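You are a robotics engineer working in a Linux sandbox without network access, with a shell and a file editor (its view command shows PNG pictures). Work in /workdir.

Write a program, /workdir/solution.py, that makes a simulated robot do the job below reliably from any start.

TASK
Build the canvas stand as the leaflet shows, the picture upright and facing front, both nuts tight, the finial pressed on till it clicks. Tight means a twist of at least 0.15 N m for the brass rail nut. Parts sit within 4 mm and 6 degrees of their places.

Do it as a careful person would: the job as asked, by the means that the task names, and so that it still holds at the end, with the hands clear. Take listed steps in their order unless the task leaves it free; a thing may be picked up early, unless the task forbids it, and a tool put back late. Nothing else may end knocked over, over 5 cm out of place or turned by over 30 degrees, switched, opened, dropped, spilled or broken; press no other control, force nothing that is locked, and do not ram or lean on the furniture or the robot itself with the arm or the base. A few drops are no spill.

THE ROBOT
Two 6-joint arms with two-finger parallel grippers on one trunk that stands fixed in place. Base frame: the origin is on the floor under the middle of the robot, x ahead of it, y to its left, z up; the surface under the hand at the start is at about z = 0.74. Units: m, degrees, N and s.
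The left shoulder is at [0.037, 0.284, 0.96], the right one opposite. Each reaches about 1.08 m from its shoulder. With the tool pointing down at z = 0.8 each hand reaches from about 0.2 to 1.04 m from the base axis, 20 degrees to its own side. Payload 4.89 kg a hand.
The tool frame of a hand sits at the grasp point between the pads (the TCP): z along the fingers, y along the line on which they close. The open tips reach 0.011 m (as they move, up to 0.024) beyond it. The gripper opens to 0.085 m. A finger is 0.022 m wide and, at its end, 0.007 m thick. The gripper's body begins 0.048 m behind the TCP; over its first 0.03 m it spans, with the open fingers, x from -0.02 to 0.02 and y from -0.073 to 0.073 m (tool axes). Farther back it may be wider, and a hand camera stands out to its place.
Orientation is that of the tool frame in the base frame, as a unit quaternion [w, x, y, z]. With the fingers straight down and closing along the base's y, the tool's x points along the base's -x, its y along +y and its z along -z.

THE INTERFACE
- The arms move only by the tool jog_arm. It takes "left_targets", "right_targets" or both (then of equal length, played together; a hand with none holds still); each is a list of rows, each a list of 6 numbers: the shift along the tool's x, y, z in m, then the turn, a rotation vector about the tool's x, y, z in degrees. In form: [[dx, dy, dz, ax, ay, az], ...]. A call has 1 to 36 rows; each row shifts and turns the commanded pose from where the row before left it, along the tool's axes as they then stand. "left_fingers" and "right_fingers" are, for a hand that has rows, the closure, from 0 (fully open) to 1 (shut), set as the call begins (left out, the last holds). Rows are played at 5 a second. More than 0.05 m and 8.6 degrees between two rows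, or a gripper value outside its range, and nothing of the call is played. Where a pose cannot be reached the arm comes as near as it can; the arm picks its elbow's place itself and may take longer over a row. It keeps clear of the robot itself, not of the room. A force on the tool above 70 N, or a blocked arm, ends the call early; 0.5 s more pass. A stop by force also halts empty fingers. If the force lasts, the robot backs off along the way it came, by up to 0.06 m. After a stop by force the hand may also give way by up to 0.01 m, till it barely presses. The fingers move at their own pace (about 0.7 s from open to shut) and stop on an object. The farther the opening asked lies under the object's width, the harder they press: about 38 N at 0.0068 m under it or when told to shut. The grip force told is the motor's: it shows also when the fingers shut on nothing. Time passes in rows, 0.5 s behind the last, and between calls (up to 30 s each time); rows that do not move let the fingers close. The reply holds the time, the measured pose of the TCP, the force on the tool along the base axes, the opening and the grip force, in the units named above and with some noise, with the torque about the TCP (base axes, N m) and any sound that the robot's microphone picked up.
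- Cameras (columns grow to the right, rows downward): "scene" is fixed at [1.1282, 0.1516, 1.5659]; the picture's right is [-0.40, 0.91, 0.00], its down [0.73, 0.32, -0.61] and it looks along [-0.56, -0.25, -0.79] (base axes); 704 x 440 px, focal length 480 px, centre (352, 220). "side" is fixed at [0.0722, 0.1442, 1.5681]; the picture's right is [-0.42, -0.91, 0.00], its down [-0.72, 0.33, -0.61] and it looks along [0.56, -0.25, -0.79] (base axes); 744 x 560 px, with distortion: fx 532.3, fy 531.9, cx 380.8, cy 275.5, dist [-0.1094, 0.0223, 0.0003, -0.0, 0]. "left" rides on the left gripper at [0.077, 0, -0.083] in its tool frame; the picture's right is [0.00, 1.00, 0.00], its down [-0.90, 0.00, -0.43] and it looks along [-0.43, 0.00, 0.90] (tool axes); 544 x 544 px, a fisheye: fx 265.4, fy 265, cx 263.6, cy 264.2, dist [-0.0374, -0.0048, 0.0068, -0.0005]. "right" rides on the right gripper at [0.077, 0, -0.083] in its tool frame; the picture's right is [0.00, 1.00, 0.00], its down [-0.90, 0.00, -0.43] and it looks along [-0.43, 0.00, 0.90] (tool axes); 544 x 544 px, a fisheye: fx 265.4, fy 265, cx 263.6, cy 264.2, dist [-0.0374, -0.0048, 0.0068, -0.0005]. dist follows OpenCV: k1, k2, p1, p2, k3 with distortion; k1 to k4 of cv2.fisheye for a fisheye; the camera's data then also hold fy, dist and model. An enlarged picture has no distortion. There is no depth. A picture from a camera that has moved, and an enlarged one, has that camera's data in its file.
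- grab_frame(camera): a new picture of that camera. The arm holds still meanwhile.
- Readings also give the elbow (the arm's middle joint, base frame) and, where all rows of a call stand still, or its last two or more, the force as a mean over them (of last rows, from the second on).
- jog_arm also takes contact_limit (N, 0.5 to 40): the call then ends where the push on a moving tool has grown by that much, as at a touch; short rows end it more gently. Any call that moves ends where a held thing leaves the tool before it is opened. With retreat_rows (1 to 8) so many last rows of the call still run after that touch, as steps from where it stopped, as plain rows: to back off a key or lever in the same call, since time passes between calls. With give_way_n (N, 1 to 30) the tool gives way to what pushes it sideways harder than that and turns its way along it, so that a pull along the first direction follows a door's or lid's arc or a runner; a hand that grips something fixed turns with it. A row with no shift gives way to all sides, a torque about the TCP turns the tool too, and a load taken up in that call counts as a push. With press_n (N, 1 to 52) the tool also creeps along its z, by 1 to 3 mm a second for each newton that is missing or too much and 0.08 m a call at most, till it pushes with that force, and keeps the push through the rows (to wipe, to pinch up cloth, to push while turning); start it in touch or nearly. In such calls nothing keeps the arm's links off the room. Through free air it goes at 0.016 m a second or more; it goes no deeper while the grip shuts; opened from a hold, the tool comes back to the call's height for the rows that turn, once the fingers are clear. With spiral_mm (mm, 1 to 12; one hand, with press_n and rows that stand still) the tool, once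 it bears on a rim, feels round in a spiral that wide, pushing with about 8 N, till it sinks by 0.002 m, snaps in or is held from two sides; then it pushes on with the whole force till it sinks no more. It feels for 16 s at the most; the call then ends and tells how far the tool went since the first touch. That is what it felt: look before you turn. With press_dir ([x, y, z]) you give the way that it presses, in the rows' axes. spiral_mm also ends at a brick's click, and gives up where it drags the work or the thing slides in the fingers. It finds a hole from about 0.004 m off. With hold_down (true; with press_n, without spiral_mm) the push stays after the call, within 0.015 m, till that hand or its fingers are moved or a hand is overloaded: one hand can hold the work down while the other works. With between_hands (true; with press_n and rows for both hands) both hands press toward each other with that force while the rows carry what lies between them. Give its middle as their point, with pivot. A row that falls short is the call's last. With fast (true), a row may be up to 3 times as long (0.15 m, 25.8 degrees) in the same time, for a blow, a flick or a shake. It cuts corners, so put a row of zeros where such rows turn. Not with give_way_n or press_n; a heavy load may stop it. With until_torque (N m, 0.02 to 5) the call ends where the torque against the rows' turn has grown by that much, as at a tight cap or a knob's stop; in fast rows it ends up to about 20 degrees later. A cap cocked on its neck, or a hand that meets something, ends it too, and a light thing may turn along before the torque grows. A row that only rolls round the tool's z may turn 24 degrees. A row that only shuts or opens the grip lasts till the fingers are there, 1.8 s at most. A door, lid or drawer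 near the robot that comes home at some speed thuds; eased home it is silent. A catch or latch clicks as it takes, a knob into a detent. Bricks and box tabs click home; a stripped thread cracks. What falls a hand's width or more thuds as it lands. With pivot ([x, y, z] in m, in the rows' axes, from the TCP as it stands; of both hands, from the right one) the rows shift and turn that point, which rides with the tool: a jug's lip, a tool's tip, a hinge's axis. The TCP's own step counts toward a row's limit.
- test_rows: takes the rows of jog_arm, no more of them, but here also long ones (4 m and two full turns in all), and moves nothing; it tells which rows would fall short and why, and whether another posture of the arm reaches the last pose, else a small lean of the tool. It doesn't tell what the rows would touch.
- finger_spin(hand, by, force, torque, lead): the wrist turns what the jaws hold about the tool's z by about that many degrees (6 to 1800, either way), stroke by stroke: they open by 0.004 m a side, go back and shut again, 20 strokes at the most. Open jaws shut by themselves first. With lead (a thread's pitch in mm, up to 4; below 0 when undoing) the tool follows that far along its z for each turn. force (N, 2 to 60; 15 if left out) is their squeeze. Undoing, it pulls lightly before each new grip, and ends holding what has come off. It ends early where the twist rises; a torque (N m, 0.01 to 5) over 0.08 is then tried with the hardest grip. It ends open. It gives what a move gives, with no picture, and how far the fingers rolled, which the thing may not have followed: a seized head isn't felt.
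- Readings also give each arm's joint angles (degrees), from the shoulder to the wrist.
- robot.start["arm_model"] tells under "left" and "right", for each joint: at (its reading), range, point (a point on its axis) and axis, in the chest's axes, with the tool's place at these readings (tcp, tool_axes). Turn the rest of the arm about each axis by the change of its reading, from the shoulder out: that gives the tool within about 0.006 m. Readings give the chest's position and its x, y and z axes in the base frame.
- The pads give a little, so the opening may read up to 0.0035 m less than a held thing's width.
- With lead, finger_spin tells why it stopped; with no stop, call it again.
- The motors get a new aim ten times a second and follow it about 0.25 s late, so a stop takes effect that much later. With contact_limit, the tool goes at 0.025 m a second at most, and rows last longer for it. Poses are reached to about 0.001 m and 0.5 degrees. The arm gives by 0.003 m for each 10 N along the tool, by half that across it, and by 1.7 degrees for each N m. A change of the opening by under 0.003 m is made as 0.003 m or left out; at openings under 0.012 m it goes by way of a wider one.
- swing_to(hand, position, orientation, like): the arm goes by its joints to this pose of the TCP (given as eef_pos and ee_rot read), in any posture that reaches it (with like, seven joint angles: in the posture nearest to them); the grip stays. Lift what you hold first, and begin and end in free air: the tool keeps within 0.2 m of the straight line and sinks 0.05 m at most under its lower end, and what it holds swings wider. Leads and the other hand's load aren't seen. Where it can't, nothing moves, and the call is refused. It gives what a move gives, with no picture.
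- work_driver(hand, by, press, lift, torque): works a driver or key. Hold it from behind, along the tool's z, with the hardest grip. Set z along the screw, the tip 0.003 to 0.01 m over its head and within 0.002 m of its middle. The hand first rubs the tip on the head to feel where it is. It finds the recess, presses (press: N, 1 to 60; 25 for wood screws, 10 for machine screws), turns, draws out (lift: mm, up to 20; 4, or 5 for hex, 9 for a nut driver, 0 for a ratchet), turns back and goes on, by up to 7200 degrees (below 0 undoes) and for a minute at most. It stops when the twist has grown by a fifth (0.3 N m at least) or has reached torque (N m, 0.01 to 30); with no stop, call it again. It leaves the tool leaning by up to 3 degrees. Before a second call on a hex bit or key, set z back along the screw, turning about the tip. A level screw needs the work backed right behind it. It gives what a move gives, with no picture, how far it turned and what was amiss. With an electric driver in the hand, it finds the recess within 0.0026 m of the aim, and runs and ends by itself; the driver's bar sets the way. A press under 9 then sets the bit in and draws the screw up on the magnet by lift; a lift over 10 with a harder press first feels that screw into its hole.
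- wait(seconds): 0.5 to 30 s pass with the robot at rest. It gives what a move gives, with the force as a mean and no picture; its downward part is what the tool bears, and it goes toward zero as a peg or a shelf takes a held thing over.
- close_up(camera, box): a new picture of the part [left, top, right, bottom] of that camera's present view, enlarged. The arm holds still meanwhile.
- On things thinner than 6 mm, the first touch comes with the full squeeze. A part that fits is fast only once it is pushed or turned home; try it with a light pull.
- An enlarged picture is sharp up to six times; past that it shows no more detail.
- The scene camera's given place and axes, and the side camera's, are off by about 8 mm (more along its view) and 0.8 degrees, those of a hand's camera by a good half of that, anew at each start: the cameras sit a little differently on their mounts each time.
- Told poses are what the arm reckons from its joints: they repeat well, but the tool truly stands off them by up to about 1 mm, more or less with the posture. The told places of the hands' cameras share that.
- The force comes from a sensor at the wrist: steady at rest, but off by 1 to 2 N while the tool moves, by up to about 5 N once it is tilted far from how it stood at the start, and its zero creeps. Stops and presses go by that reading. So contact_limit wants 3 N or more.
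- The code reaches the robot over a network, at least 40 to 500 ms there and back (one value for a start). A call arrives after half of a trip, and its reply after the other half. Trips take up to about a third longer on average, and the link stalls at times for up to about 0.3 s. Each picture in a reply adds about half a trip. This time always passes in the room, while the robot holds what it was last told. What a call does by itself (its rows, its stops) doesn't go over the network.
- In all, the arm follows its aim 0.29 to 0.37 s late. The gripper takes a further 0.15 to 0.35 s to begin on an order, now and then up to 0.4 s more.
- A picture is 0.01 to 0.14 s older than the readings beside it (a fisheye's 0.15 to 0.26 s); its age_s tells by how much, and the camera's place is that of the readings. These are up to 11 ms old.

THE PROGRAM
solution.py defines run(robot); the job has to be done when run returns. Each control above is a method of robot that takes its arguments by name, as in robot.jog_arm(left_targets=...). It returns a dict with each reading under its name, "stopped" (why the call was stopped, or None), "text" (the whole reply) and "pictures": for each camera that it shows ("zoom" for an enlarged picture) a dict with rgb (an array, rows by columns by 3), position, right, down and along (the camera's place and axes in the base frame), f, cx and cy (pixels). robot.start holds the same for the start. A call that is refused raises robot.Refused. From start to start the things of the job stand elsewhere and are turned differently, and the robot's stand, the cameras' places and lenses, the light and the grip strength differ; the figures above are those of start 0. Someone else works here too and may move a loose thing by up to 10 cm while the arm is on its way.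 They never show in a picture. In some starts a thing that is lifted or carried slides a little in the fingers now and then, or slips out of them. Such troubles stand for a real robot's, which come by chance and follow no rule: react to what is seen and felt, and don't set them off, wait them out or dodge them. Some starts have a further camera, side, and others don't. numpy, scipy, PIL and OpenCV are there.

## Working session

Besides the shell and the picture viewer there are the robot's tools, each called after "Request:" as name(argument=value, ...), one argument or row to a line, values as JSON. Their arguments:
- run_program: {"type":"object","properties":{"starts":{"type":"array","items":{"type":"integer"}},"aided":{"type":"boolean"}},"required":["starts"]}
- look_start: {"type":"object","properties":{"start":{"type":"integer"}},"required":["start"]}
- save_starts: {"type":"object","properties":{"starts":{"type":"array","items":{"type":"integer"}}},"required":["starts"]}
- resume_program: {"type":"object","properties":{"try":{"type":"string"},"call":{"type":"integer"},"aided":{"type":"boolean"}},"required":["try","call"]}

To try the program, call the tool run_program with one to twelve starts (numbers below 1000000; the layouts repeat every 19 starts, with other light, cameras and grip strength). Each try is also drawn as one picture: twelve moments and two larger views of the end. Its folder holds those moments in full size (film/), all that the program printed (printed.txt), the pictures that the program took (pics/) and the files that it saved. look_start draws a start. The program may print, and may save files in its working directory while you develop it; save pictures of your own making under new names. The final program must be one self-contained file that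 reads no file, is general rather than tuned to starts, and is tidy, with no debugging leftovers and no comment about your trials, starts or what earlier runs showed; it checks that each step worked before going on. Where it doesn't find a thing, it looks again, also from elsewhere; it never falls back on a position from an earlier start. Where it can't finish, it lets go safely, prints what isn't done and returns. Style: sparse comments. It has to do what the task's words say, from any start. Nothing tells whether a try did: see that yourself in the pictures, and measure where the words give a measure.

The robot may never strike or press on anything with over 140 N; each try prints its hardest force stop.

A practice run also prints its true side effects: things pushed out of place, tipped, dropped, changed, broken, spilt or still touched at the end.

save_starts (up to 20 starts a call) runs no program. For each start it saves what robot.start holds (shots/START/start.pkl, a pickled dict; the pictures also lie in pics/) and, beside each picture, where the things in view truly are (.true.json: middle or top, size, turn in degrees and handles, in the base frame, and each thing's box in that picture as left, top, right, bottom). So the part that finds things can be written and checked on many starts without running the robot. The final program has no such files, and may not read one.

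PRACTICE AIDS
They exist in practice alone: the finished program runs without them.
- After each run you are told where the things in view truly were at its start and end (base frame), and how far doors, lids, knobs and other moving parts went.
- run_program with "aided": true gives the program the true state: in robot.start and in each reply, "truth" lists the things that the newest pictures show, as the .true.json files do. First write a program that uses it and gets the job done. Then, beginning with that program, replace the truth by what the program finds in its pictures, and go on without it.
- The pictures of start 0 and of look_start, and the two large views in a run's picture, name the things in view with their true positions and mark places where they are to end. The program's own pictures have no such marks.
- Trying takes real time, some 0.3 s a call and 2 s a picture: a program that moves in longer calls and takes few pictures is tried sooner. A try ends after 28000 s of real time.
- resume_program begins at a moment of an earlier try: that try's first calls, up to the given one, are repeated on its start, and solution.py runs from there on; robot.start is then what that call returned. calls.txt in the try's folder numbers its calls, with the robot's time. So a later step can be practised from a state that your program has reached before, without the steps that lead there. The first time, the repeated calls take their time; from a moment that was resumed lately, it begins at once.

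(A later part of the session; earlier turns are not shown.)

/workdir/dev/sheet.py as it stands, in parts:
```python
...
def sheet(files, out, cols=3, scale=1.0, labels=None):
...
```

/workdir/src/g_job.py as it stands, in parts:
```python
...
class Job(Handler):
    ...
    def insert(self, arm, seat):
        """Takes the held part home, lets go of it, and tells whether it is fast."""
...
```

```bash
cd /workdir; cat src/g_job.py
```

```text
# The job

IN_HAND = np.array([3, 0.6, 3, 0.4, 3, 0.4])
HOPS = [(0, 0), (0, 0), (0, 0.7), (0, -0.7), (1, 0), (-1, 0), (0, 1.4), (0, -1.4), (0, 0)]
NUT_TORQUE = 0.25


def ball(centre, radius):
    return centre + radius * np.r_[np.eye(3), -np.eye(3)]


def picture(view, canvas):
    """Whether the view shows the canvas's painted face, and whether its sky is at the canvas's top."""
    T = canvas.chain(view.tools)[-1][1]
    y = 8 * np.sign(carry(inv(T), view.camera[:3, 3])[1])
    points = carry(T, [[(x, y, z) for x in range(-56, 57, 8)] for z in (12, 24, 60, 120, 156, 168)])
    r, g, b = np.moveaxis(view.sample(view.rgb, points, np.nan), -1, 0)
    total = r + g + b + 20
    return np.nanmedian((r + b - 2 * g) / total) > 0.12, np.nanmedian(((b - g) / total)[4:]) > np.nanmedian(((b - g) / total)[:2])


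class Handler(Planner):
    """Picks loose parts up and lays them down."""

    def sight(self, arm, part):
        """Corrects a part's pose from the arm's camera."""
        views = self.look((arm, np.r_[carry(part.pose, part.shape.corners), ball(part.middle, 25)]))
        knob = lying(part, 4) if part.parent is self.table else Knob(part, [2, 2, 2, 2, 2, 2 * bool(part.shape.spins)])
        if not sure(refit(views, [knob], self.things)):
            start = spot(views, knob, [t for t in self.things if t is not part], 4)
            if not sure(refit(views, [knob], self.things, [start])):
                raise Missing('the %s is not where it was' % part.shape.name)

    def grasp(self, move):
        arm, part, grip = move.arm, move.part, move.grip

        def tool(back):
            return skewed((part.pose @ move.spin @ grip.T)[None], np.array([grip.width]), move.skew)[0] @ shift(0, 0, -back)

        arm.fingers(grip.width + OPENING)
        self.go(arm, arm.solve(tool(70))[0])
        self.sight(arm, part)
        self.make_way(arm, arm.solve(tool(0)))
        try:
            if arm.line(tool(28), 5, 1, contact_limit=8):
                raise Missing('the fingers met something above the %s' % part.shape.name)
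            self.sight(arm, part)
            arm.line(tool(-3 * bool(move.skew)), 4 - 2 * bool(move.skew), contact_limit=5)
            if offset(arm.T, tool(0))[2] > 3:
                raise Missing('the fingers met something beside the %s' % part.shape.name)
            arm.fingers(grip.width - 7)
            if not -3.6 < arm.width - grip.width < 2.5 + abs(move.skew) / 5 or arm.squeeze < 8:
                raise Missing('the fingers did not get the %s' % part.shape.name)
        except Missing:
            arm.fingers(grip.width + OPENING)
            arm.line(tool(70), 12)
            raise
        arm.held, arm.grasp, arm.source = part, grip, part.pose @ move.spin
        part.T, part.parent = inv(grip.T), arm

    def in_hand(self, arm, scale=1):
        part = arm.held
        return Knob(part, IN_HAND * scale, inv(part.T) @ shift(0, 0, 10))

    def release(self, arm, parent):
        part, arm.held = arm.held, None
        part.put(part.pose, parent)
        self.withdraw(arm)

    def withdraw(self, arm):
        arm.fingers(arm.grasp.width + OPENING)
        arm.line(arm.T @ shift(0, 0, -70), 12, 1)

    def set_down(self, arm, pose):
        part = arm.held

        def tool(height):
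            return moved(pose, height * Z) @ inv(part.T)

        self.go(arm, arm.solve(tool(LIFT))[0])
        refit(self.look((arm, carry(part.pose, part.shape.corners))), [self.in_hand(arm)], self.things)
        if not arm.line(tool(10), 5, contact_limit=5):
            arm.line(tool(-6), 1, contact_limit=3.5)
        self.release(arm, self.table)
        part.put(moved(pose, (part.middle - carry(pose, part.shape.middle)) * [1, 1, 0]), self.table)
        part.settle()

    def refind(self, part):
        """Looks for a part that was moved or has fallen: round where it was, and then all over the mat."""
        centre = np.r_[part.middle[:2], self.table.T[2, 3]]
        points, side = patch(centre, 130 + part.shape.radius), unit((centre - self.things[1].middle) * [1, 1, 0] + 150 * Z)
        views = [self.inspect(points, (380, 330, 450), lambda ways, tools: 4 * (1 - ways @ unit(way)), aim=18) for way in (Z + side, Z)]
        self.things = [t for t in self.things if t is not part]
        for thing in [t for t in self.things if t.shape.name in LOOSE and t.parent is self.table]:
            before = thing.T
            if sum(len(v.visible(thing, self.things)) for v in views) > 50:
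                if fit(views, [thing], [lying(thing, 3)], self.things)[thing].share < 0.35:
                    self.things.remove(thing)
            thing.T = before
        self.gather(views, box((-140, 140), (-140, 140), (-1, 1), shift(*centre[:2], 0)), True)
        self.sweep(True)
        self.fence()


class Job(Handler):
    def __init__(self, robot):
        super().__init__(robot)
        self.seats, self.watcher = [], None

    def stand(self):
        return [self.foot] + [s.part for s in self.seats if s.part]

    def observe(self, views, knob, starts=(), play=2):
        """Corrects the poses of the knob's part and of the stand, and tells whether each was seen."""
        slack = [Knob(v.tools[v.arm], 2 * self.slack) for v in views if v.arm is not views[0].arm]
        found = sure(refit(views, [knob] + slack, self.things, starts))
        knobs = [knob] * found + [lying(self.foot, play, 1, 0.2)] + [s.knob(s.part) for s in self.seats if s.part] + slack
        before = [k.body.T for k in knobs]
        scores = fit(views, [knob.body] * found + self.stand(), knobs, self.things)
        steady = any(sure(scores[t]) for t in self.stand())
        if not steady:
            for k, T in zip(knobs, before):
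                k.body.T = T
        return found, steady

    def mouth(self, seat, rim, radius):
        """Points round the place where the part meets the rim."""
        return np.concatenate([ball(p, radius) for p in carry(seat.before(rim), seat.tips)])

    def post_watcher(self, arm, seat):
        """Brings the idle arm's camera to where it sees the first rim from another side."""
        rim, inward, edges = seat.rims[0], seat.inward, seat.shape.edges[:, :3]
        near = edges[norm(edges[:, None] - seat.tips, axis=2).min(1) < 22][:12]
        points = np.r_[self.mouth(seat, rim, 22), carry(seat.before(rim + 4), near)]
        tools = [seat.before(d) @ inv(arm.held.T) for d in (rim + 4, rim + HOVER, rim / 2, 0)]
        own = unit(carry(tools[0], MOUNT[:3, 3]) - points.mean(0))

        def wish(ways, _):
            return 3 * (ways @ own) ** 2 + 4 * np.abs(ways @ inward + 0.4)

        watcher, far = self.other(arm), 170 + np.ptp(points, axis=0).max() * 0.6
        postures = np.r_[arm.solve(tools + [tools[-1] @ shift(0, 0, -70)]), [arm.q]]
        postures = postures[np.isfinite(postures).all(1)]
        try:
            watcher.travel(self.vantage([watcher], points, (far, 1.3 * far, 1.7 * far), wish, [arm.held], postures)[1])
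            self.watcher = watcher
        except Trouble:
            self.watcher = None
            self.make_way(arm, postures)

    def measure(self, arm, seat, rim, radius=40):
        part, points = arm.held, self.mouth(seat, rim, radius)
        views = self.look((arm, np.r_[points, carry(part.pose, part.shape.corners)]), *[(self.watcher, points)] * bool(self.watcher))
        return self.observe(views, self.in_hand(arm), play=radius / 25)

    def approach(self, arm, seat):
        """Brings the held part up to the seat's first rim."""
        part, rim = arm.held, seat.rims[0]
        self.go(arm, arm.solve(seat.hover @ inv(part.T))[0])
        self.post_watcher(arm, seat)
        arm.line(seat.hover @ inv(part.T))
        if not self.measure(arm, seat, rim, 80)[1]:
            raise Trouble('the stand is not where it was')
        tools, widths = (seat.pose @ inv(part.T))[None], np.array([arm.grasp.width])
        slid = norm(offset(inv(part.T), arm.grasp.T)) > 4
        if slid and not np.isfinite(self.access(arm, part, tools, widths, -seat.inward, rim + 12)[0]):
            raise Trouble('the %s has slid too far in the fingers' % part.shape.name)
        arm.line(seat.before(rim + 12) @ inv(part.T), 5, 1, contact_limit=seat.touch + 3)
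        self.measure(arm, seat, rim)

    def thread(self, arm, seat, rim):
        """Gets the held part past the rim."""
        part = arm.held

        def tool(distance, hop):
            return seat.before(distance) @ shift(*hop, 0) @ inv(part.T)

        for hop in HOPS:
            arm.line(tool(rim + 4, hop), 3, 1, contact_limit=seat.touch + 3)
            self.measure(arm, seat, rim)
            if seat.distance(part) < rim + 9:
                arm.line(tool(rim + 2, hop), 2)
                arm.nudge((seat.distance(part) - max(rim - 6, 0)) * seat.inward, 1, contact_limit=seat.touch)
                if seat.distance(part) < rim - 3:
                    return
            arm.nudge(-7 * seat.inward)
        raise Trouble('the %s does not go in' % part.shape.name)

    def press(self, arm, seat, force):
        arm.nudge((seat.distance(arm.held) + 5 + force / 1.8) * seat.inward, 2, contact_limit=force)

    def push_home(self, arm, seat):
        part = arm.held
        for more in (0, 2, 4):
            self.press(arm, seat, seat.push + more)
            self.measure(arm, seat, 0)
            aside = abs(offset(seat.pose, part.pose)[0])
            if seat.holds(part) and (seat.shape.name != 'canvas' or aside < 1.2):
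                return
            arm.nudge(-5 * seat.inward)
            if seat.distance(part) > seat.rims[-1] + 2:
                self.thread(arm, seat, min(seat.rims, key=lambda rim: abs(rim + 5 - seat.distance(part))))
            else:
                arm.line(seat.before(seat.distance(part)) @ inv(part.T), 1, 1, contact_limit=seat.touch + 3)
        self.press(arm, seat, seat.push)

    def screw(self, arm, seat):
        """Turns the held nut down its stud till it is tight."""
        rolls = arm.solve([arm.T @ turn(0, 0, a) for a in range(0, 360, 20)])
        self.make_way(arm, rolls[np.isfinite(rolls).all(1)])
        self.watcher, nut, arm.held = None, arm.held, None
        nut.put(seat.before(np.clip(seat.distance(nut), 0, seat.rims[0])), self.foot)
        for _ in range(7):
            coaxial = frame(carry(nut.pose, arm.grasp.T[:3, 3]), seat.inward, arm.T[:3, 1])
            if norm(offset(arm.T, coaxial)) > 1.5:
                arm.fingers(arm.grasp.width + OPENING)
                arm.line(coaxial, 2, 1, contact_limit=6)
            reply = self.call('finger_spin', hand=arm.name, by=900, force=15, torque=NUT_TORQUE, lead=1)
            if 'torque asked' in (reply['stopped'] or ''):
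                self.withdraw(arm)
                return True
            self.observe(self.look((arm, ball(nut.middle, 40))), seat.knob(nut, np.array([2, 2, 4, 1, 1, 1])))
            nut.put(seat.before(np.clip(seat.distance(nut), 0, seat.rims[0])), self.foot)
        self.withdraw(arm)
        return False

    def click(self, arm, seat, snaps):
        """Presses the finial on till it is heard to snap: in the grip first, then with shut fingers on its top."""
        for force in (seat.push, seat.push + 10):
            if self.snaps == snaps:
                self.press(arm, seat, force)
        self.release(arm, self.foot)
        if self.snaps == snaps:
            arm.fingers(0)
            above = frame(carry(seat.pose, (24 + fingertip(0) + 14) * Z), seat.inward, arm.T[:3, 1])
            arm.line(above, 5, 1, contact_limit=8)
            arm.nudge(45 * seat.inward, 2, contact_limit=40)
            arm.line(above @ shift(0, 0, -30), 12)
            arm.fingers(arm.grasp.width + OPENING)
        return self.snaps > snaps

    def insert(self, arm, seat):
        """Takes the held part home, lets go of it, and tells whether it is fast."""
        part, snaps = arm.held, self.snaps
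        for rim in seat.rims:
            if seat.distance(part) > rim - 3:
                self.thread(arm, seat, rim)
        if seat.shape.name == 'nut':
            return self.screw(arm, seat)
        if seat.shape.name == 'finial':
            return self.click(arm, seat, snaps)
        self.push_home(arm, seat)
        self.release(arm, self.foot)
        return True

    def find_on_seat(self, seat, part, views=()):
        """Looks for the part in its seat or on the way there, from elsewhere too if need be."""
        before, points = part.pose, np.r_[self.mouth(seat, 0, 40), carry(seat.pose, seat.shape.corners)]
        starts = [inv(self.foot.pose) @ seat.before(d) for d in np.arange(0, seat.rims[0] + 8, 6)]
        part.put(part.pose, self.foot)
        for way in (None, Z - self.foot.pose[:3, 1], Z + 0.5 * self.foot.pose[:3, 0]):
            if way is not None:
                views = [self.inspect(points, 150 + seat.shape.radius * np.array([1.2, 1.8, 2.6]),
                                      lambda ways, tools: 4 * (1 - ways @ unit(way)), ignore=[part])]
            if views and self.observe(views, seat.knob(part, 3), starts)[0]:
                return True
        part.put(before, self.foot)
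        return False

    def regrip(self, seat, part, shunned):
        """Takes hold of a part that is on the stand but not home."""
        grips = [g for g in part.shape.grips if part.shape.name not in ('nut', 'finial') or g.T[2, 2] < -0.99]
        moves = [Move(cost + g.cost + 2 * shunned.count((arm, id(g))), arm, part, SAME, g, 0, None) for arm in self.arms
                 for cost, g in zip(self.grip_costs(arm, part, [part.pose, seat.pose], grips, -seat.inward, 10).sum(0), grips)]
        move = min(moves, key=lambda m: m.cost)
        if not np.isfinite(move.cost):
            raise Trouble('no hand gets at the %s on the stand' % part.shape.name)
        return move

    def orient(self, canvas):
        """Turns the canvas's frame so that the picture is on its front, with the purple sky at the top."""
        T = canvas.pose
        first = np.sign((self.foot.middle - canvas.middle) @ T[:3, 1] + 1e3 * T[2, 1])
        for side in (first, -first):
            normal = unit(side * T[:3, 1] + 0.7 * Z)
            view = self.inspect(carry(T, canvas.shape.corners), (300, 360, 430), lambda ways, tools: 4 * (1 - ways @ normal),
                                ignore=[canvas])
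            if not sure(refit([view], [lying(canvas, 4)], self.things)):
                raise Missing('the canvas is not where it was')
            shown, upright = picture(view, canvas)
            if shown:
                behind = carry(inv(canvas.pose), view.camera[:3, 3])[1] > 0
                canvas.T = canvas.T @ shift(*canvas.shape.middle) @ turn(0, 180 * (not upright), 0) @ turn(0, 0, 180 * behind)
                canvas.T = canvas.T @ shift(*-canvas.shape.middle)
                canvas.settle()
                return
        raise Trouble('no picture shows on the canvas')

    def find_stand(self):
        view = self.inspect(patch(self.foot.middle, 260), (450, 400, 520), ignore=self.stand(), aim=18)
        if not sure(refit([view], [lying(self.foot, 3)], self.things)):
            area = box((-130, 130), (-130, 130), (-1, 1), self.foot.T)
            foot, score = self.locate(self.foot.shape, [view], area, [t for t in self.things if t not in self.stand()], pitch=6)
            if score.share > 0.4 and score.worst > 0.25:
                self.foot.T = foot.T

    def unload(self, seat):
        """Takes a held part off the stand and back to where it came from; failing that, lets go of it low."""
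        for arm in [a for a in self.arms if a.held]:
            part = arm.held
            astray = norm(part.pose[:3, 3] - seat.before(seat.distance(part))[:3, 3])
            try:
                if astray < 12 and seat.distance(part) < seat.rims[0] + HOVER:
                    arm.nudge((seat.distance(part) - seat.rims[0] - HOVER) * seat.inward, 4, contact_limit=15)
                self.set_down(arm, arm.source)
            except Slipped:
                raise
            except Trouble:
                arm.nudge(-400 * Z, 5, contact_limit=5)
                self.release(arm, self.table)
                raise Missing('the %s could not be taken back' % part.shape.name)

    def attempt(self, seat, shunned):
        """One go at the seat, or one move toward it."""
        if seat.shape.name in self.missing():
            self.sweep(True)
        parts = [t for t in self.things if t.shape is seat.shape and not t.seat]
        if not parts:
            raise Trouble('no %s was found' % seat.shape.name)
        self.busy = next((t for t in parts if t.parent is self.foot), parts[0])
        engaged = self.busy.parent is self.foot
        if seat.shape.name == 'canvas' and not engaged:
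            self.orient(self.busy)
        move = self.regrip(seat, self.busy, shunned) if engaged else self.plan(seat, parts, shunned)
        arm, part, source = move.arm, move.part, move.arm.source
        self.busy, self.tried = part, (arm, id(move.grip))
        self.grasp(move)
        if engaged:
            arm.source = source
            self.post_watcher(arm, seat)
        else:
            arm.nudge(LIFT * Z, 12)
            if move.stop is not None:
                return self.set_down(arm, move.stop)
            self.approach(arm, seat)
        fast = self.insert(arm, seat)
        points = np.r_[self.mouth(seat, 0, 40), carry(seat.pose, seat.shape.corners)]
        if not self.find_on_seat(seat, part, self.look(*[(a, points) for a in (arm, self.watcher) if a])):
            raise Missing('the %s is not in its place' % part.shape.name)
        if fast and seat.holds(part, 3):
            seat.part, part.seat = part, seat

    def recover(self, seat, trouble):
        """Frees the hands and finds out where things are."""
        part = self.busy
        try:
            self.unload(seat)
        except (Slipped, Missing) as worse:
            trouble = worse
        if isinstance(trouble, Slipped):
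            arm = self.tried[0]
            arm.fingers(arm.grasp.width + OPENING)
            if arm.room(arm.solve(arm.T @ shift(0, 0, -60)), arm.outline(), self.obstacles(part))[0] > 0:
                arm.line(arm.T @ shift(0, 0, -60), 12)
            near = norm(part.pose[:3, 3] - seat.before(seat.distance(part))[:3, 3]) < 30
            if near and self.find_on_seat(seat, part):
                return
        if isinstance(trouble, (Slipped, Missing)):
            self.refind(part)
        else:
            self.find_stand()

    def step(self, seat):
        shunned, trouble, self.busy, self.tried = [], None, None, None
        for _ in range(10):
            try:
                if trouble:
                    self.recover(seat, trouble)
                trouble = None
                self.attempt(seat, shunned)
            except Trouble as error:
                print('Trying again:', error)
                trouble = error
                if not isinstance(error, Slipped):
                    shunned.append(self.tried)
            if seat.part:
                return
        raise Trouble('the %s could not be fitted' % seat.shape.name)

    def review(self):
        """The seats whose parts are seen to be out of place."""
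        points = np.concatenate([carry(t.pose, t.shape.corners) for t in self.stand()])
        views = [self.inspect(points, (330, 400, 480), lambda ways, tools: 4 * (1 - ways @ unit(self.foot.pose[:3, :3] @ way)),
                              ignore=self.stand()) for way in ((0.7, -1, 0.7), (-0.7, -1, 0.7))]
        knobs = [lying(self.foot, 3, 1, 0.2)] + [s.knob(s.part, 2) for s in self.seats]
        scores = fit(views, self.stand(), knobs + [Knob(views[1].tools[views[1].arm], 2 * self.slack)], self.things)
        return [s for s in self.seats if sure(scores[s.part]) and not s.holds(s.part, 4)
                or scores[s.part].share < 0.25 and sum(len(v.visible(s.part, self.things)) for v in views) > 40]

    def build(self):
        self.survey()
        self.seats = leaflet_steps(self.foot)
        for seat in self.seats:
            self.step(seat)
        for seat in self.review():
            print('Not sure that the %s is still in its place.' % seat.shape.name)

    def stand_clear(self):
        for arm in self.arms:
            try:
                self.unload(next(s for s in self.seats if not s.part)) if arm.held else None
            except Trouble as trouble:
                print('While letting go:', trouble)
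            try:
                self.go(arm, arm.rest)
            except Trouble as trouble:
                print('While drawing back:', trouble)


def run(robot):
    job = Job(robot)
    try:
        job.build()
        print('The canvas stand is built.')
    except Trouble as trouble:
        left = [s.shape.name for s in job.seats if not s.part] or LOOSE
        print('Stopped: %s. Not fitted: %s.' % (trouble, ', '.join(left)))
    job.stand_clear()
```

```bash
cd /workdir; cat dev/hooks.py dev/off.py dev/res.py dev/lg.sh dev/build.py dev/plan_test.py dev/truth.py; ls runs | tail -20
```

```text
# ---- dev hooks (not in the final program)
import pickle as _pk, time as _tm, os as _os, traceback as _tb
np.set_printoptions(precision=1, suppress=True, linewidth=220)
_LOG = open('log.txt', 'w') if not globals().get('OFFLINE') else None
_S = dict(clock=0, nv=0, nf=0, ncall=0, cell=None, t0=_tm.time())
def log(*a):
    t = '%6.1f c%d ' % (_S['clock'], _S['ncall']) + ' '.join(str(x) for x in a)
    if _LOG: _LOG.write(t + '\n'); _LOG.flush()
    else: print(t)
def tname(b):
    return b.shape.name if hasattr(b, 'shape') else getattr(b, 'name', 'lens' if isinstance(b.parent, Arm) else 'tool')
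def dump_state(c):
    def ref(p): return ('arm', p.name) if isinstance(p, Arm) else ('table',) if p is c.table else ('thing', c.things.index(p))
    return dict(slack=c.slack, fisheye=[{k: v for k, v in a.fisheye.items() if k != 'rgb'} for a in c.arms], table=c.table.T, mat=tuple(c.mat), clutter=[tuple(s) for s in c.clutter],
                things=[dict(name=t.shape.name, T=t.T, parent=ref(t.parent), up=t.up, level=t.level, seat=t.seat and 1 + c.seats.index(t.seat)) for t in c.things],
                arms=[dict(T=a.T, q=a.q, width=a.width, lens=a.lens.T, trim=a.trim, grasp=a.grasp and tuple(a.grasp)) for a in c.arms])
def load_state(c, d, arms=True):
    c.table.T = d['table']; c.mat = Solid(*d['mat']); c.clutter = [Solid(*s) for s in d['clutter']]
    c.things = [Thing(SHAPES[t['name']], t['T'], c.table) for t in d['things']]
    c.foot = c.things[0] if c.things else None; c.slack = d.get('slack', c.slack); c.seats = leaflet_steps(c.foot) if c.foot else []
    for a, e in zip(c.arms, d['arms']):
        a.lens.T = e['lens']; a.grasp = e['grasp'] and Grip(*e['grasp']); a.held = None
        if arms: a.T, a.q, a.width, a.trim = e['T'], e['q'], e['width'], e['trim']
    for t, e in zip(c.things, d['things']):
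        p = e['parent']; t.up, t.level = e['up'], e['level']
        if p[0] == 'arm': t.parent = c.arms[p[1] == 'right']; t.parent.held = t
        if p[0] == 'thing': t.parent = c.things[p[1]]
        if e['seat']:
            t.seat = c.seats[e['seat'] - 1]; t.seat.part = t
def overlay(view, things, around, reach=0.9):
    im = cv2.resize(view.raw, None, fx=1.5, fy=1.5, interpolation=cv2.INTER_CUBIC)
    for t in things:
        e = view.visible(t, around)
        if len(e) < 1: continue
        m = view.match(t.chain(view.tools)[-1][1], e, reach)
        for uv, g in zip(view.project(m.points), m.good):
            cv2.circle(im, tuple(int(((x + .5) * 1.5 - .5) * 8) for x in uv), 11, (0, 255, 0) if g else (255, 0, 60), -1, 16, 3)
    return im
def save_jpg(name, im): cv2.imwrite(name, im[..., ::-1], [1, 88])
_vi = View.__init__
def _vinit(self, arm, picture, tools, hands):
    _vi(self, arm, picture, tools, hands); self.raw = np.ascontiguousarray(picture['rgb']); self.id = _S['nv']; _S['nv'] += 1; _S['ncall'] += 1
    if _LOG:
        d = {k: v for k, v in picture.items() if k != 'rgb'}; d['png'] = cv2.imencode('.png', self.raw)[1]
        _pk.dump(dict(picture=d, arm=arm.name, state=dump_state(arm.cell)), open('v%03d.pkl' % self.id, 'wb'))
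        log('view', self.id, arm.name, 'f', self.f, 'eye', self.camera[:3, 3], 'faint %.1f' % self.faint, 'cam-tcp', offset(arm.T, self.told)[:3])
View.__init__ = _vinit
_fit = fit; _quiet = [0]
def fit(views, things, knobs, around, *a, **k):
    t0 = _tm.process_time(); before = [kn.body.T for kn in knobs]; r = _fit(views, things, knobs, around, *a, **k)
    if not _quiet[0]:
        log('fit', _S['nf'], 'views', [v.id for v in views], ' '.join('%s(%.2f %.2f %d)' % (tname(t), *r[t]) for t in things), '%.1fs' % (_tm.process_time() - t0))
        log('      ', ' '.join('%s%s' % (tname(kn.body), np.array2string(kn.value(), precision=2, floatmode='fixed', sign='+').replace(' ', ',')) for kn in knobs))
        if _LOG:
            for v in views: save_jpg('f%03d_%03d.jpg' % (_S['nf'], v.id), overlay(v, things, around))
        _S['nf'] += 1
    return r
_loc = Cell.locate
def _locate(self, shape, views, area, known, *a, **k):
    t0 = _tm.process_time(); _quiet[0] += 1
    try: t, s = _loc(self, shape, views, area, known, *a, **k)
    finally: _quiet[0] -= 1
    log('locate', shape.name, [v.id for v in views], '(%.2f %.2f %d)' % tuple(s), t and t.middle, t and t.pose[:3, 0].round(2).tolist(), t and t.up, '%.1fs' % (_tm.process_time() - t0))
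    return t, s
Cell.locate = _locate
_call = Cell.call
def _ccall(self, tool, **k):
    _S['cell'] = self; r = _call(self, tool, **k)
    if tool == 'close_up':
        if 'heard' in r['text']: log('   close_up', r['text'][-200:])
        return r
    _S['clock'] = r['clock']; _S['ncall'] += 1
    h = k.get('hand') or ('left' if 'left_targets' in k else 'right'); a = self.arms[h == 'right']
    rows = np.array(k.get(h + '_targets', [[0] * 6])); extra = {x: y for x, y in k.items() if 'targets' not in x}
    tail = [l for l in r['text'].split('\n') if not l.startswith(('left_', 'right_', 'chest', 'clock')) and 'joints allow a turn' not in l]
    log('  ', tool, h[0], len(rows), 'd', rows[:, :3].sum(0) * 1000, extra or '', '->', a.T[:3, 3], 'F', a.force, 'M', r[h + '_wrist_torque'], 'w %.1f/%.0f' % (a.width, a.squeeze),
        ' '.join(tail).replace('the force on the tool changed by as much as was asked; the commanded pose now lies on the row\'s line, as far along as the tool got', 'TOUCH'))
    return r
Cell.call = _ccall
def wrap(cls, name, show=lambda self, r, *a, **k: ''):
    f = getattr(cls, name)
    def g(self, *a, **k):
        t0 = _tm.process_time()
        try: r = f(self, *a, **k)
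        except Trouble as e:
            log('!!', name, type(e).__name__, e); raise
        log(name, show(self, r, *a, **k), '%.1fs' % (_tm.process_time() - t0)); return r
    setattr(cls, name, g)
wrap(Cell, 'vantage', lambda s, r, *a, **k: '%s %s' % (r[0].name, r[1].round()))
wrap(Arm, 'route', lambda s, r, *a, **k: '%s %d legs' % (s.name, len(r)))
wrap(Cell, 'find_mat', lambda s, r, *a, **k: '%s %s' % (s.mat.T[:3, 3], s.mat.half))

def _mv(s, mv, *a, **k):
    P = mv.part.pose @ mv.spin @ mv.grip.T
    return '%s %s cost %.1f w %.0f at %s z %s cam %s skew %d stop %s' % (mv.part.shape.name, mv.arm.name, mv.cost, mv.grip.width, mv.grip.T[:3, 3], P[:3, 2], P[:3, 0], mv.skew, mv.stop is not None and mv.stop[:3, 3])
wrap(Planner, 'plan', _mv)
def _rel(s, r, arm, seat, *a, **k):
    return '%s seat->part ' % (r,) + np.array2string(offset(seat.pose, arm.held.pose), precision=2) + ' slid %s foot %s' % (offset(arm.grasp.T, inv(arm.held.T)), s.foot.T[:3, 3])
wrap(Job, 'measure', _rel)
wrap(Job, 'find_on_seat', lambda s, r, seat, part, *a: '%s %s seat->part %s holds %s' % (part.shape.name, r, np.array2string(offset(seat.pose, part.pose), precision=2), seat.holds(part, 3)))
wrap(Job, 'regrip', _mv)
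wrap(Job, 'review', lambda s, r: str([x.shape.name for x in r]) + ''.join('\n   %-8s seat %s foot %s' % (x.shape.name, offset(x.pose, x.part.pose), offset(s.foot.pose @ x.nominal, x.part.pose)) for x in s.seats))
for _n in ('grasp', 'set_down', 'thread', 'sight', 'refind', 'find_stand', 'unload', 'approach', 'orient', 'recover'): wrap(Job, _n)
for _n in ('screw', 'click'): wrap(Job, _n, lambda s, r, *a: str(r))
wrap(Arm, 'travel', lambda s, r, *a, **k: s.name)
_refit = refit
def refit(views, knobs, around, *a):
    t0 = _tm.process_time(); _quiet[0] += 1; t = knobs[0].body; before = t.T
    try: r = _refit(views, knobs, around, *a)
    finally: _quiet[0] -= 1
    log('refit', _S['nf'], 'views', [v.id for v in views], '%s(%.2f %.2f %d)' % (tname(t), *r), 'by', offset(before @ knobs[0].pivot, t.T @ knobs[0].pivot), '%.1fs' % (_tm.process_time() - t0))
    if _LOG and (not sure(r) or len(knobs) == 1):
        for v in views: save_jpg('f%03d_%03d.jpg' % (_S['nf'], v.id), overlay(v, [t], around))
    _S['nf'] += 1
    return r
_step = Job.step
def _jstep(self, seat):
    k = self.seats.index(seat)
    if seat.part: return
    if k >= globals().get('UPTO', 99): raise Trouble('dev stop')
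    if k == 0: mark(self, 0)
    _step(self, seat); mark(self, k + 1)
Job.step = _jstep
_print = print
def print(*a):
    log('PRINT', *a); _print('[%d c%d]' % (_S['clock'], _S['ncall']), *a)
def mark(c, name):
    _pk.dump(dict(dump_state(c), call=_S['ncall']), open('state_%s.pkl' % name, 'wb')); log('== MARK', name, 'call', _S['ncall'])
def resumed(robot, blob):
    import base64, types
    d = _pk.loads(base64.b64decode(blob)); _S['ncall'] = d['call']
    start = dict(robot.start); start['pictures'] = {n: dict(f, rgb=np.zeros((544, 544, 3), np.uint8)) for n, f in zip(('left', 'right'), d['fisheye'])}
    class R:
        def __getattr__(s, n): return start if n == 'start' else getattr(robot, n)
    c = Job(R()); load_state(c, d); return c

_pic = picture
def picture(view, canvas):
    r = _pic(view, canvas); log('picture', view.id, r); return r

_run = run
def run(robot):
    global Job
    try:
        if 'BLOB' in globals():
            c = resumed(robot, BLOB); c.survey = lambda: None
            globals()['leaflet_steps'] = lambda foot: c.seats
            Job = lambda robot: c
        _run(robot)
    except Exception as e:
        log(_tb.format_exc()); _print('EXC', repr(e))
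    _print(_S['clock'], 'calls', _S['ncall'], 'cpu %.0f wall %.0f' % (_tm.process_time(), _tm.time() - _S['t0']))
"""offline helpers: m = module with hooks; mock robot"""
import sys,pickle,os,numpy as np,cv2,time
sys.path.insert(0,'/workdir/dev')
import build,truth
m=build.load(); m.OFFLINE=True
exec(compile(open('/workdir/dev/hooks.py').read(),'dev/hooks.py','exec'),m.__dict__)
for f in ('hooks2',):
    if os.path.exists(f'/workdir/dev/{f}.py'): exec(compile(open(f'/workdir/dev/{f}.py').read(),f,'exec'),m.__dict__)
from scipy.spatial.transform import Rotation as Rot
class Mock:
    def __init__(s,k=0): s.start=truth.start(k); s.r=dict(s.start); s.r.update(stopped=None,text='',clock=0); s.rows=0
    def jog_arm(s,**k):
        for a in s.cell.arms:
            if a.name+'_targets' not in k: continue
            T=a.T@m.inv(a.trim); rows=k[a.name+'_targets']; assert 1<=len(rows)<=36
            for r in rows:
                r=np.array(r,float); assert m.norm(r[:3])<=.05 and m.norm(r[3:])<=8.6,r
                T=T@m.twist(r*np.repeat([1000,1],3))
            q=a.solve(T)[0]
            if np.isfinite(q).all(): s.r[a.name+'_joint angles']=np.insert(q,2,0)
            s.r[a.name+'_eef_pos']=T[:3,3]/1000; s.r[a.name+'_ee_rot']=np.roll(Rot.from_matrix(T[:3,:3]).as_quat(),1)
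            s.r['clock']+=len(rows)*.2+.8
            if a.name+'_fingers' in k: s.r[a.name+'_gripper_width']=.0855*(1-k[a.name+'_fingers'])
        return s.r
def cell(k=0):
    r=Mock(k); c=getattr(m,'Job',m.Cell)(r); r.cell=c; return c
def view(c,run,i,state=True,tools=None):
    d=pickle.load(open(f'/workdir/runs/{run}/v{i:03d}.pkl','rb')); p=dict(d['picture']); p['rgb']=cv2.imdecode(p['png'],1)
    if state: m.load_state(c,d['state'])
    else:
        for a,e in zip(c.arms,d['state']['arms']): a.T,a.q,a.width=e['T'],e['q'],e['width']
    a=c.arms[d['arm']=='right']
    v=m.View(a,p,tools or {x:m.Body(x.T) for x in c.arms},a.solids()[7:-2]+c.other(a).solids()); v.id=i; return v
def from_truth(c,k):
    c.things=[]; L=truth.load(k); out=[]
    foot=[t for t in L if t['name']=='easel foot'][0]
    L.sort(key=lambda t:(t is not foot,t['name']!='leaflet',abs(t['centre'][1]-foot['centre'][1])))
    nl=0
    for t in L:
        n=t['name'].split()[-1]; s=m.SHAPES[n]; x,y=np.array(t['centre'][:2])*1000
        if n=='leaflet':
            nl+=1
            if nl>1: continue
        T=m.shift(x,y,0)@m.turn(0,0,t['yaw'])
        if n in('upright','mast'): T=T@m.shift(0,0,s.corners[:,1].max())@m.turn(-90,0,0)@m.shift(*-s.middle)
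        else: T=T@s.rests[0]
        c.things.append(m.Thing(s,T,c.table))
    c.foot=c.things[0]; lf=c.things[1].T
    fx,fy=c.foot.T[:2,3]
    c.mat=m.box((-360,360),(-175,175),(-1,1),m.shift(fx,fy+50,0)@m.turn(0,0,180))
    return c
def show(ims,out='/tmp/o.png',cols=3,scale=1,labels=None):
    from sheet import sheet; from PIL import Image
    sheet([Image.fromarray(i) for i in ims],out,cols,scale,labels)
"""res.py RUN MARK UPTO [test file]: builds solution.py to resume from a mark"""
import sys,base64,pickle,subprocess
run,mk,upto=sys.argv[1:4]; b=open(f'/workdir/runs/{run}/state_{mk}.pkl','rb').read()
subprocess.run(['python3','/workdir/dev/build.py','dev/hooks.py','BLOB=%r\nUPTO=%s'%(base64.b64encode(b).decode(),upto)]+sys.argv[4:])
print('resume',run,'call',pickle.loads(b)['call'])
#!/bin/bash
# lg.sh RUN [from-pattern] [to-pattern]
f=/workdir/runs/$1/log.txt
sed -n "/${2:-.}/,/${3:-ZZZZ}/p" $f | grep -v " view \| route \| release \| pick  \| thread  " | sed -E 's/ [a-z]+\(0.00 1.00 0\)//g; s/ [a-z]+\[[-+]0.0[0-9](,[-+]0.0[0-9])+\]//g; s/jog_arm //; s/ +/ /g; s/M \[[^]]*\] //; s/stopped in row ([0-9]+) \([a-z]+ hand\):/row \1/; s/contact_limit/lim/; s/(_fingers.: 0...)[0-9]*/\1/; s/ [0-9.]+s$//' | cut -c1-${W:-230}
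import glob,sys,os
os.chdir('/workdir')
def core(): return '\n\n'.join(open(f).read().rstrip()+'\n' for f in sorted(glob.glob('src/*.py')))
def load():
    import types
    m=types.ModuleType('sol'); sys.modules['sol']=m
    for f in sorted(glob.glob('src/*.py')): exec(compile(open(f).read(),f,'exec'),m.__dict__)
    return m
if __name__=='__main__':
    s=core()
    for f in sys.argv[1:]: s+='\n\n'+(open(f).read() if os.path.exists(f) else f)+'\n'
    open('solution.py','w').write(s); print(len(s.splitlines()),'lines')
import sys; sys.path.insert(0,'/workdir/dev')
from off import *
m.log=lambda *a:None
def describe(mv):
    g=mv.grip; P=mv.part.pose@mv.spin@g.T
    return '%s%.1f%s'%(mv.arm.name[0].upper(),mv.cost,'s%d'%mv.skew if mv.skew else '')
def one(k,verbose=False):
    r=Mock(k); c=m.Planner(r); r.cell=c; from_truth(c,k)
    if not any(t.shape.name=='block' for t in c.things):
        cv=[t for t in c.things if t.shape.name=='canvas'][0]; c.things.append(m.Thing(m.SHAPES['block'],cv.T@m.shift(0,0,-8),c.table))
    c.mat=m.box((-338,338),(-157,157),(-1,1),m.shift(c.foot.T[0,3],c.foot.T[1,3]+42,0)@m.turn(0,0,180))
    c.clutter[0]=m.box((-230,300),(110,350),(0,270),c.things[1].T); c.fence()
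    seats=m.leaflet_steps(c.foot); out=[]; t0=time.time()
    for s in seats:
        parts=[t for t in c.things if t.shape is s.shape and not t.seat]; txt=s.shape.name[:3]+':'
        for _ in range(3):
            try: mv=c.plan(s,parts,[])
            except m.Trouble as e: txt+='FAIL'; mv=None; break
            txt+=describe(mv)
            if verbose:
                P=mv.part.pose@mv.spin@mv.grip.T; E=(s.pose if mv.stop is None else mv.stop)@mv.grip.T
                print(s.shape.name,describe(mv),'w',mv.grip.width,'at',mv.grip.T[:3,3],'pick z',P[:3,2].round(2).tolist(),'cam',P[:3,0].round(1).tolist(),'| end z',E[:3,2].round(2).tolist(),'cam',E[:3,0].round(1).tolist(),E[:3,3],mv.arm.solve(E)[0].round())
            if mv.stop is None: break
            txt+='>'; mv.part.put(mv.stop,c.table); mv.part.settle()
        p=mv.part if mv else parts[0]; p.put(s.pose,c.foot); p.seat=s; s.part=p; out.append(txt)
    print(k,' '.join(out),'%.0fs'%(time.time()-t0),flush=True)
if __name__=='__main__':
    ks=[int(a) for a in sys.argv[1:] if a!='v']
    for k in ks: one(k,'v' in sys.argv)
def setup(k,upto):
    r=Mock(k); c=m.Planner(r); r.cell=c; from_truth(c,k)
    c.mat=m.box((-338,338),(-157,157),(-1,1),m.shift(c.foot.T[0,3],c.foot.T[1,3]+42,0)@m.turn(0,0,180))
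    c.clutter[0]=m.box((-230,300),(110,350),(0,270),c.things[1].T); c.fence()
    seats=m.leaflet_steps(c.foot)
    for s in seats[:upto]:
        p=[t for t in c.things if t.shape is s.shape and not t.seat][0]; p.put(s.pose,c.foot); p.seat=s; s.part=p
    return c,seats
def why(c,part,pose,G,out=m.Z,reach=50,top=3):
    tools=pose@np.array([g.T for g in G]); res=[]
    named=[(n,[s]) for n,s in zip(('robot','neck','wall'),m.ROBOT)]+[('clutter%d'%i,[s.at(c.table.T)]) for i,s in enumerate(c.clutter)]+[(t.shape.name,t.solids()) for t in c.things if t is not part]+[('table',[c.top(12)])]
    for a in c.arms:
        o=c.other(a); nm=named+[('other',o.bulk(o.rest)[:7])]; allS=[s for _,ss in nm for s in ss]; rows=[]
        for g,T in zip(G,tools):
            stops=[(m.moved(T,d*out),0) for d in np.linspace(0,reach,3)]+[(T@m.shift(0,0,-d),m.OPENING) for d in (0,20,45,70)]
            q=a.solve(np.array([s for s,_ in stops]))
            b=m.gripper_balls(g.width)
            if not np.isfinite(q).all() or (m.carry(T,b[:,:3])[:,2]-b[:,3]).min()<740: continue
            gp=[a.room(qq,m.gripper_balls(g.width+e),allS)[0] for qq,(_,e) in zip(q,stops)]; k=int(np.argmin(gp))
            rows.append((gp[k],k,g,q[k],stops[k][1],T))
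        rows.sort(key=lambda r:-r[0]); print('  ',a.name,len(rows),'in reach')
        for gp,k,g,q,e,T in rows[:top]:
            bl=min((a.room(q,m.gripper_balls(g.width+e),ss)[0],n) for n,ss in [('self',[])]+nm)
            print('      %.1f stop %d'%(gp,k),bl[1],'w',g.width,g.T[:3,3].round(),'z',T[:3,2].round(1).tolist())
import json,glob,pickle
def load(s):
    T={}
    for f in glob.glob(f'/workdir/shots/{s}/pics/*.true.json'):
        for t in json.load(open(f))['things']:
            T[(t['name'],tuple(t['centre']))]=t
    return [T[k] for k in sorted(T)]
def start(s): return pickle.load(open(f'/workdir/shots/{s}/start.pkl','rb'))
012_start0
012_start10
012_start14
012_start5
013_start0
013_start10
013_start14
013_start5
014_start0
015_start0
016_start0
017_start0
018_start0
019_start0
020_start20
020_start26
020_start31
020_start33
020_start36
020_start60
```

```bash
cd /workdir; W=210 dev/lg.sh 020_start20 "MARK 0" | grep -v "vantage\|travel" | head -60; ls runs/020_start20 | head -80 | tr '\n' ' '
```

```text
 102.7 c38 == MARK 0 call 38
 102.7 c38 plan upright right cost 3.4 w 18 at [ 0. 21.4 91. ] z [-0. 0.3 -1. ] cam [0. 1. 0.3] skew 0 stop [ 787.7 -204.3 747. ]
 135.1 c39 r 1 d [0 0 0] {'right_fingers': 0.69} -> [ 417.8 -183. 1104.2] F [0.3 0. 0.3] w 26.1/0 
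 138.7 c40 r 13 d [-141.8 370.2 252. ] -> [ 799.8 -157.9 835.1] F [-0.9 -0.3 0.6] w 26.1/0 
 138.7 c41 refit 12 views [16] upright(0.85 0.79 68) by [ 0.3 0.9 1.2 -0. -0. 0. ]
 138.7 c41 sight
 142.1 c42 r 10 d [-0.7 0.8 40.4] {'lim': 8} -> [ 800.6 -148. 795.6] F [-0.9 -0.5 0.8] w 26.1/0 
 142.1 c43 refit 13 views [17] upright(0.86 0.93 50) by [-0.1 0.9 -0.6 0. -0. -0.1]
 142.1 c43 sight
 145.2 c44 r 8 d [ 0.4 -0.4 28.4] {'lim': 5} -> [ 801. -140.6 769.4] F [-0.5 -0.4 0.8] w 26.1/0 
 147.4 c45 r 1 d [0 0 0] {'right_fingers': 0.87} -> [ 800.8 -140.5 768.5] F [-0.8 -0.3 0.7] w 18.2/28 
 147.4 c45 grasp
 149.3 c46 r 5 d [ 14.4 -0.2 -53.1] -> [ 800.9 -140.6 824.2] F [-1. -0.2 0.3] w 18.2/27 
 156.4 c47 r 30 d [ 7.7 31.8 3.8] -> [ 801.5 -114.3 823.3] F [ 0.3 0.3 -1.3] w 18.2/28 
 156.4 c48 refit 14 views [18] upright(0.79 0.05 30) by [ 0.7 0. -0.4 -0. 0.2 0.1]
 159.7 c49 r 9 d [-11.3 -0.6 43.5] {'lim': 5} -> [ 804.1 -113.5 777.9] F [-0.1 0.2 -0.9] w 18.2/28 
 163.2 c50 r 17 d [-3.4 0.9 15.7] {'lim': 3.5} -> [ 802. -113.8 768.2] F [-0.4 -0.1 0.3] w 18.2/28 row 14 TOUCH
 164.8 c51 r 1 d [0 0 0] {'right_fingers': 0.69} -> [ 802.1 -113.8 768.2] F [-0.2 0.5 -0.4] w 26.1/0 
 167.2 c52 r 7 d [ 0. 0. -70.] -> [805.1 -96.7 836.2] F [ 0.1 0.2 -1.1] w 26.1/0 
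 167.2 c52 set_down
 167.2 c52 plan upright left cost 0.4 w 18 at [ 0. -21.6 112.7] z [-0.1 -0.5 -0.9] cam [-0.1 -0.9 0.5] skew 0 stop False
 169.1 c53 l 1 d [0 0 0] {'left_fingers': 0.69} -> [ 530.7 583.4 1248.1] F [-0.3 0.5 -0.1] w 26.4/0 
 174.1 c54 r 20 d [ 572. -332.5 -318.5] -> [ 528.7 -587.2 1242.7] F [-0.1 0. 0.2] w 26.1/0 
 179.7 c55 l 23 d [ 217.3 -434. 593.1] -> [811.1 -57.2 827.3] F [ 0.8 0.7 -0.3] w 26.4/0 
 179.7 c56 refit 15 views [19] upright(0.91 0.97 82) by [-0.6 0.3 0.7 0. -0. 0.2]
 179.7 c56 sight
 182.9 c57 l 9 d [ 1.9 0.3 39.8] {'lim': 8} -> [807.7 -79.1 793.3] F [0.1 0.4 0.1] w 26.4/0 
 182.9 c58 refit 16 views [20] upright(0.33 0.03 21) by [0. 0. 0. 0. 0. 0.]
 182.9 c58 refit 17 views [20] upright(0.58 0.00 32) by [15.9 -2.6 -0.4 -0. 0. -1.4]
 182.9 c58 sight
 186.6 c59 l 9 d [ -0.3 -16.4 28.1] {'lim': 5} -> [819. -94.2 773.2] F [ 0.4 -0.6 1.7] w 26.4/0 row 9 TOUCH
 187.8 c60 l 1 d [0 0 0] {'left_fingers': 0.69} -> [818.2 -93.8 773.1] F [ 0.4 -1.5 2.4] w 26.4/1 
 189.9 c61 l 6 d [ -1. -2.9 -65.8] -> [827.4 -60.9 829.2] F [ 0.3 0. -0.5] w 26.4/0 
 189.9 c61 !! grasp Missing the fingers met something beside the upright
 189.9 c61 PRINT Trying again: the fingers met something beside the upright
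 189.9 c61 unload
 194.2 c62 l 8 d [ -43.9 5.9 -197.4] -> [848.1 76.4 976.3] F [ 0.6 0. -0.9] w 26.4/0 
 196.0 c63 l 4 d [ 0.1 1.3 -0.1] -> [846.4 76.3 976.5] F [ 0.2 -0.1 -0.6] w 26.4/0 
 200.8 c65 l 6 d [70.9 4.8 -2.7] -> [ 827.7 17.2 1012. ] F [-0.2 0.6 -0.6] w 26.4/0 
 200.8 c66 fit 18 views [21, 22] mast(0.81 0.61 182)
 200.8 c66 mast[-0.84,+0.91,+0.98,-0.11,-0.00,-0.05]
 200.8 c66 fit 19 views [21, 22] rail(0.89 0.75 273)
 200.8 c66 rail[-0.72,+0.55,+1.34,-0.09,+0.02,-0.05]
 200.8 c66 fit 20 views [21, 22] upright(0.83 0.68 178)
 200.8 c66 upright[+0.50,-0.46,+0.68,-0.05,-0.00,-0.38]
 200.8 c66 fit 21 views [21, 22] nut(0.86 0.90 100)
 200.8 c66 nut[-0.92,+0.59,+0.21,+0.00,-0.00,-0.00]
 200.8 c66 locate upright [21, 22] (0.83 0.71 186) [ 806.8 -167.6 747.5] [-0.98, 0.18, -0.0] [0. 1. 0.]
 200.8 c66 refind
 200.8 c66 recover
 200.8 c66 plan upright left cost 1.1 w 18 at [ 0. -21.6 92.7] z [-0.1 -0.5 -0.9] cam [-0.2 -0.9 0.5] skew 0 stop False
 204.8 c67 l 1 d [0 0 0] {'left_fingers': 0.69} -> [ 827.4 17.4 1012.1] F [-0.1 0.5 -0.4] w 26.4/0 
 207.3 c68 l 8 d [ 75.3 -14.7 232. ] -> [ 811.2 -145.1 829.7] F [ 0.3 0.3 -0.2] w 26.4/0 
 207.3 c69 refit 22 views [23] upright(0.91 0.97 80) by [ 0.1 -0.2 0.2 0.1 -0. -0. ]
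 207.3 c69 sight
 210.8 c70 l 10 d [ 0.4 0. 41.8] {'lim': 8} -> [ 807.3 -165.2 793.2] F [0.5 0.5 0.6] w 26.4/0 
 210.8 c71 refit 23 views [24] upright(0.87 0.93 52) by [-0.1 -0.2 -0.4 -0. 0. 0. ]
 210.8 c71 sight
 213.8 c72 l 8 d [ 0.7 0.1 28.8] {'lim': 5} -> [ 804.5 -179.7 769.2] F [ 0.3 -0.1 0.1] w 26.4/0 
 216.0 c73 l 1 d [0 0 0] {'left_fingers': 0.87} -> [ 805. -180. 768.6] F [ 0.1 0. -0.1] w 18.2/28 
calls.txt f000_002.jpg f001_003.jpg f002_004.jpg f003_005.jpg f004_006.jpg f005_007.jpg f006_008.jpg f007_009.jpg f008_010.jpg f009_011.jpg f010_002.jpg f010_003.jpg f010_004.jpg f010_005.jpg f010_006.jpg f010_007.jpg f010_008.jpg f010_009.jpg f010_010.jpg f011_001.jpg f012_016.jpg f013_017.jpg f014_018.jpg f015_019.jpg f016_020.jpg f017_020.jpg f018_021.jpg f018_022.jpg f019_021.jpg f019_022.jpg f020_021.jpg f020_022.jpg f021_021.jpg f021_022.jpg f022_023.jpg f023_024.jpg film film.png log.txt pics printed.txt solution.py state_0.pkl v000.pkl v001.pkl v002.pkl v003.pkl v004.pkl v005.pkl v006.pkl v007.pkl v008.pkl v009.pkl v010.pkl v011.pkl v012.pkl v013.pkl v014.pkl v015.pkl v016.pkl v017.pkl v018.pkl v019.pkl v020.pkl v021.pkl v022.pkl v023.pkl v024.pkl v025.pkl v026.pkl 
```

```bash
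cd /workdir; cat dev/sheet.py; python3 - <<'E'
import sys; sys.path.insert(0,'dev')
from sheet import sheet; from PIL import Image
r='runs/020_start20/'
sheet([Image.open(r+f) for f in ('f015_019.jpg','f016_020.jpg','f017_020.jpg','f020_021.jpg')],'/tmp/o.png',2,0.8)
E
cat runs/020_start20/printed.txt
```

```text
import sys
from PIL import Image, ImageDraw
def sheet(files, out, cols=3, scale=1.0, labels=None):
    ims=[Image.open(f).convert('RGB') if isinstance(f,str) else f for f in files]
    w=int(max(i.width for i in ims)*scale); h=int(max(i.height for i in ims)*scale)
    rows=(len(ims)+cols-1)//cols
    S=Image.new('RGB',(w*cols,h*rows))
    for k,i in enumerate(ims):
        i=i.resize((int(i.width*scale),int(i.height*scale)),Image.LANCZOS)
        d=ImageDraw.Draw(i); t=labels[k] if labels else (files[k][-40:] if isinstance(files[k],str) else str(k))
        d.rectangle([0,0,6*len(t)+4,12],fill=(0,0,0)); d.text((2,0),t,fill=(255,255,0))
        S.paste(i,((k%cols)*w,(k//cols)*h))
    S.save(out)
if __name__=='__main__':
    sheet(sys.argv[4:],sys.argv[1],int(sys.argv[2]),float(sys.argv[3]))
[189 c61] Trying again: the fingers met something beside the upright
EXC TypeError("can't multiply sequence by non-int of type 'numpy.bool'")
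230.6 calls 79 cpu 57 wall 362
```

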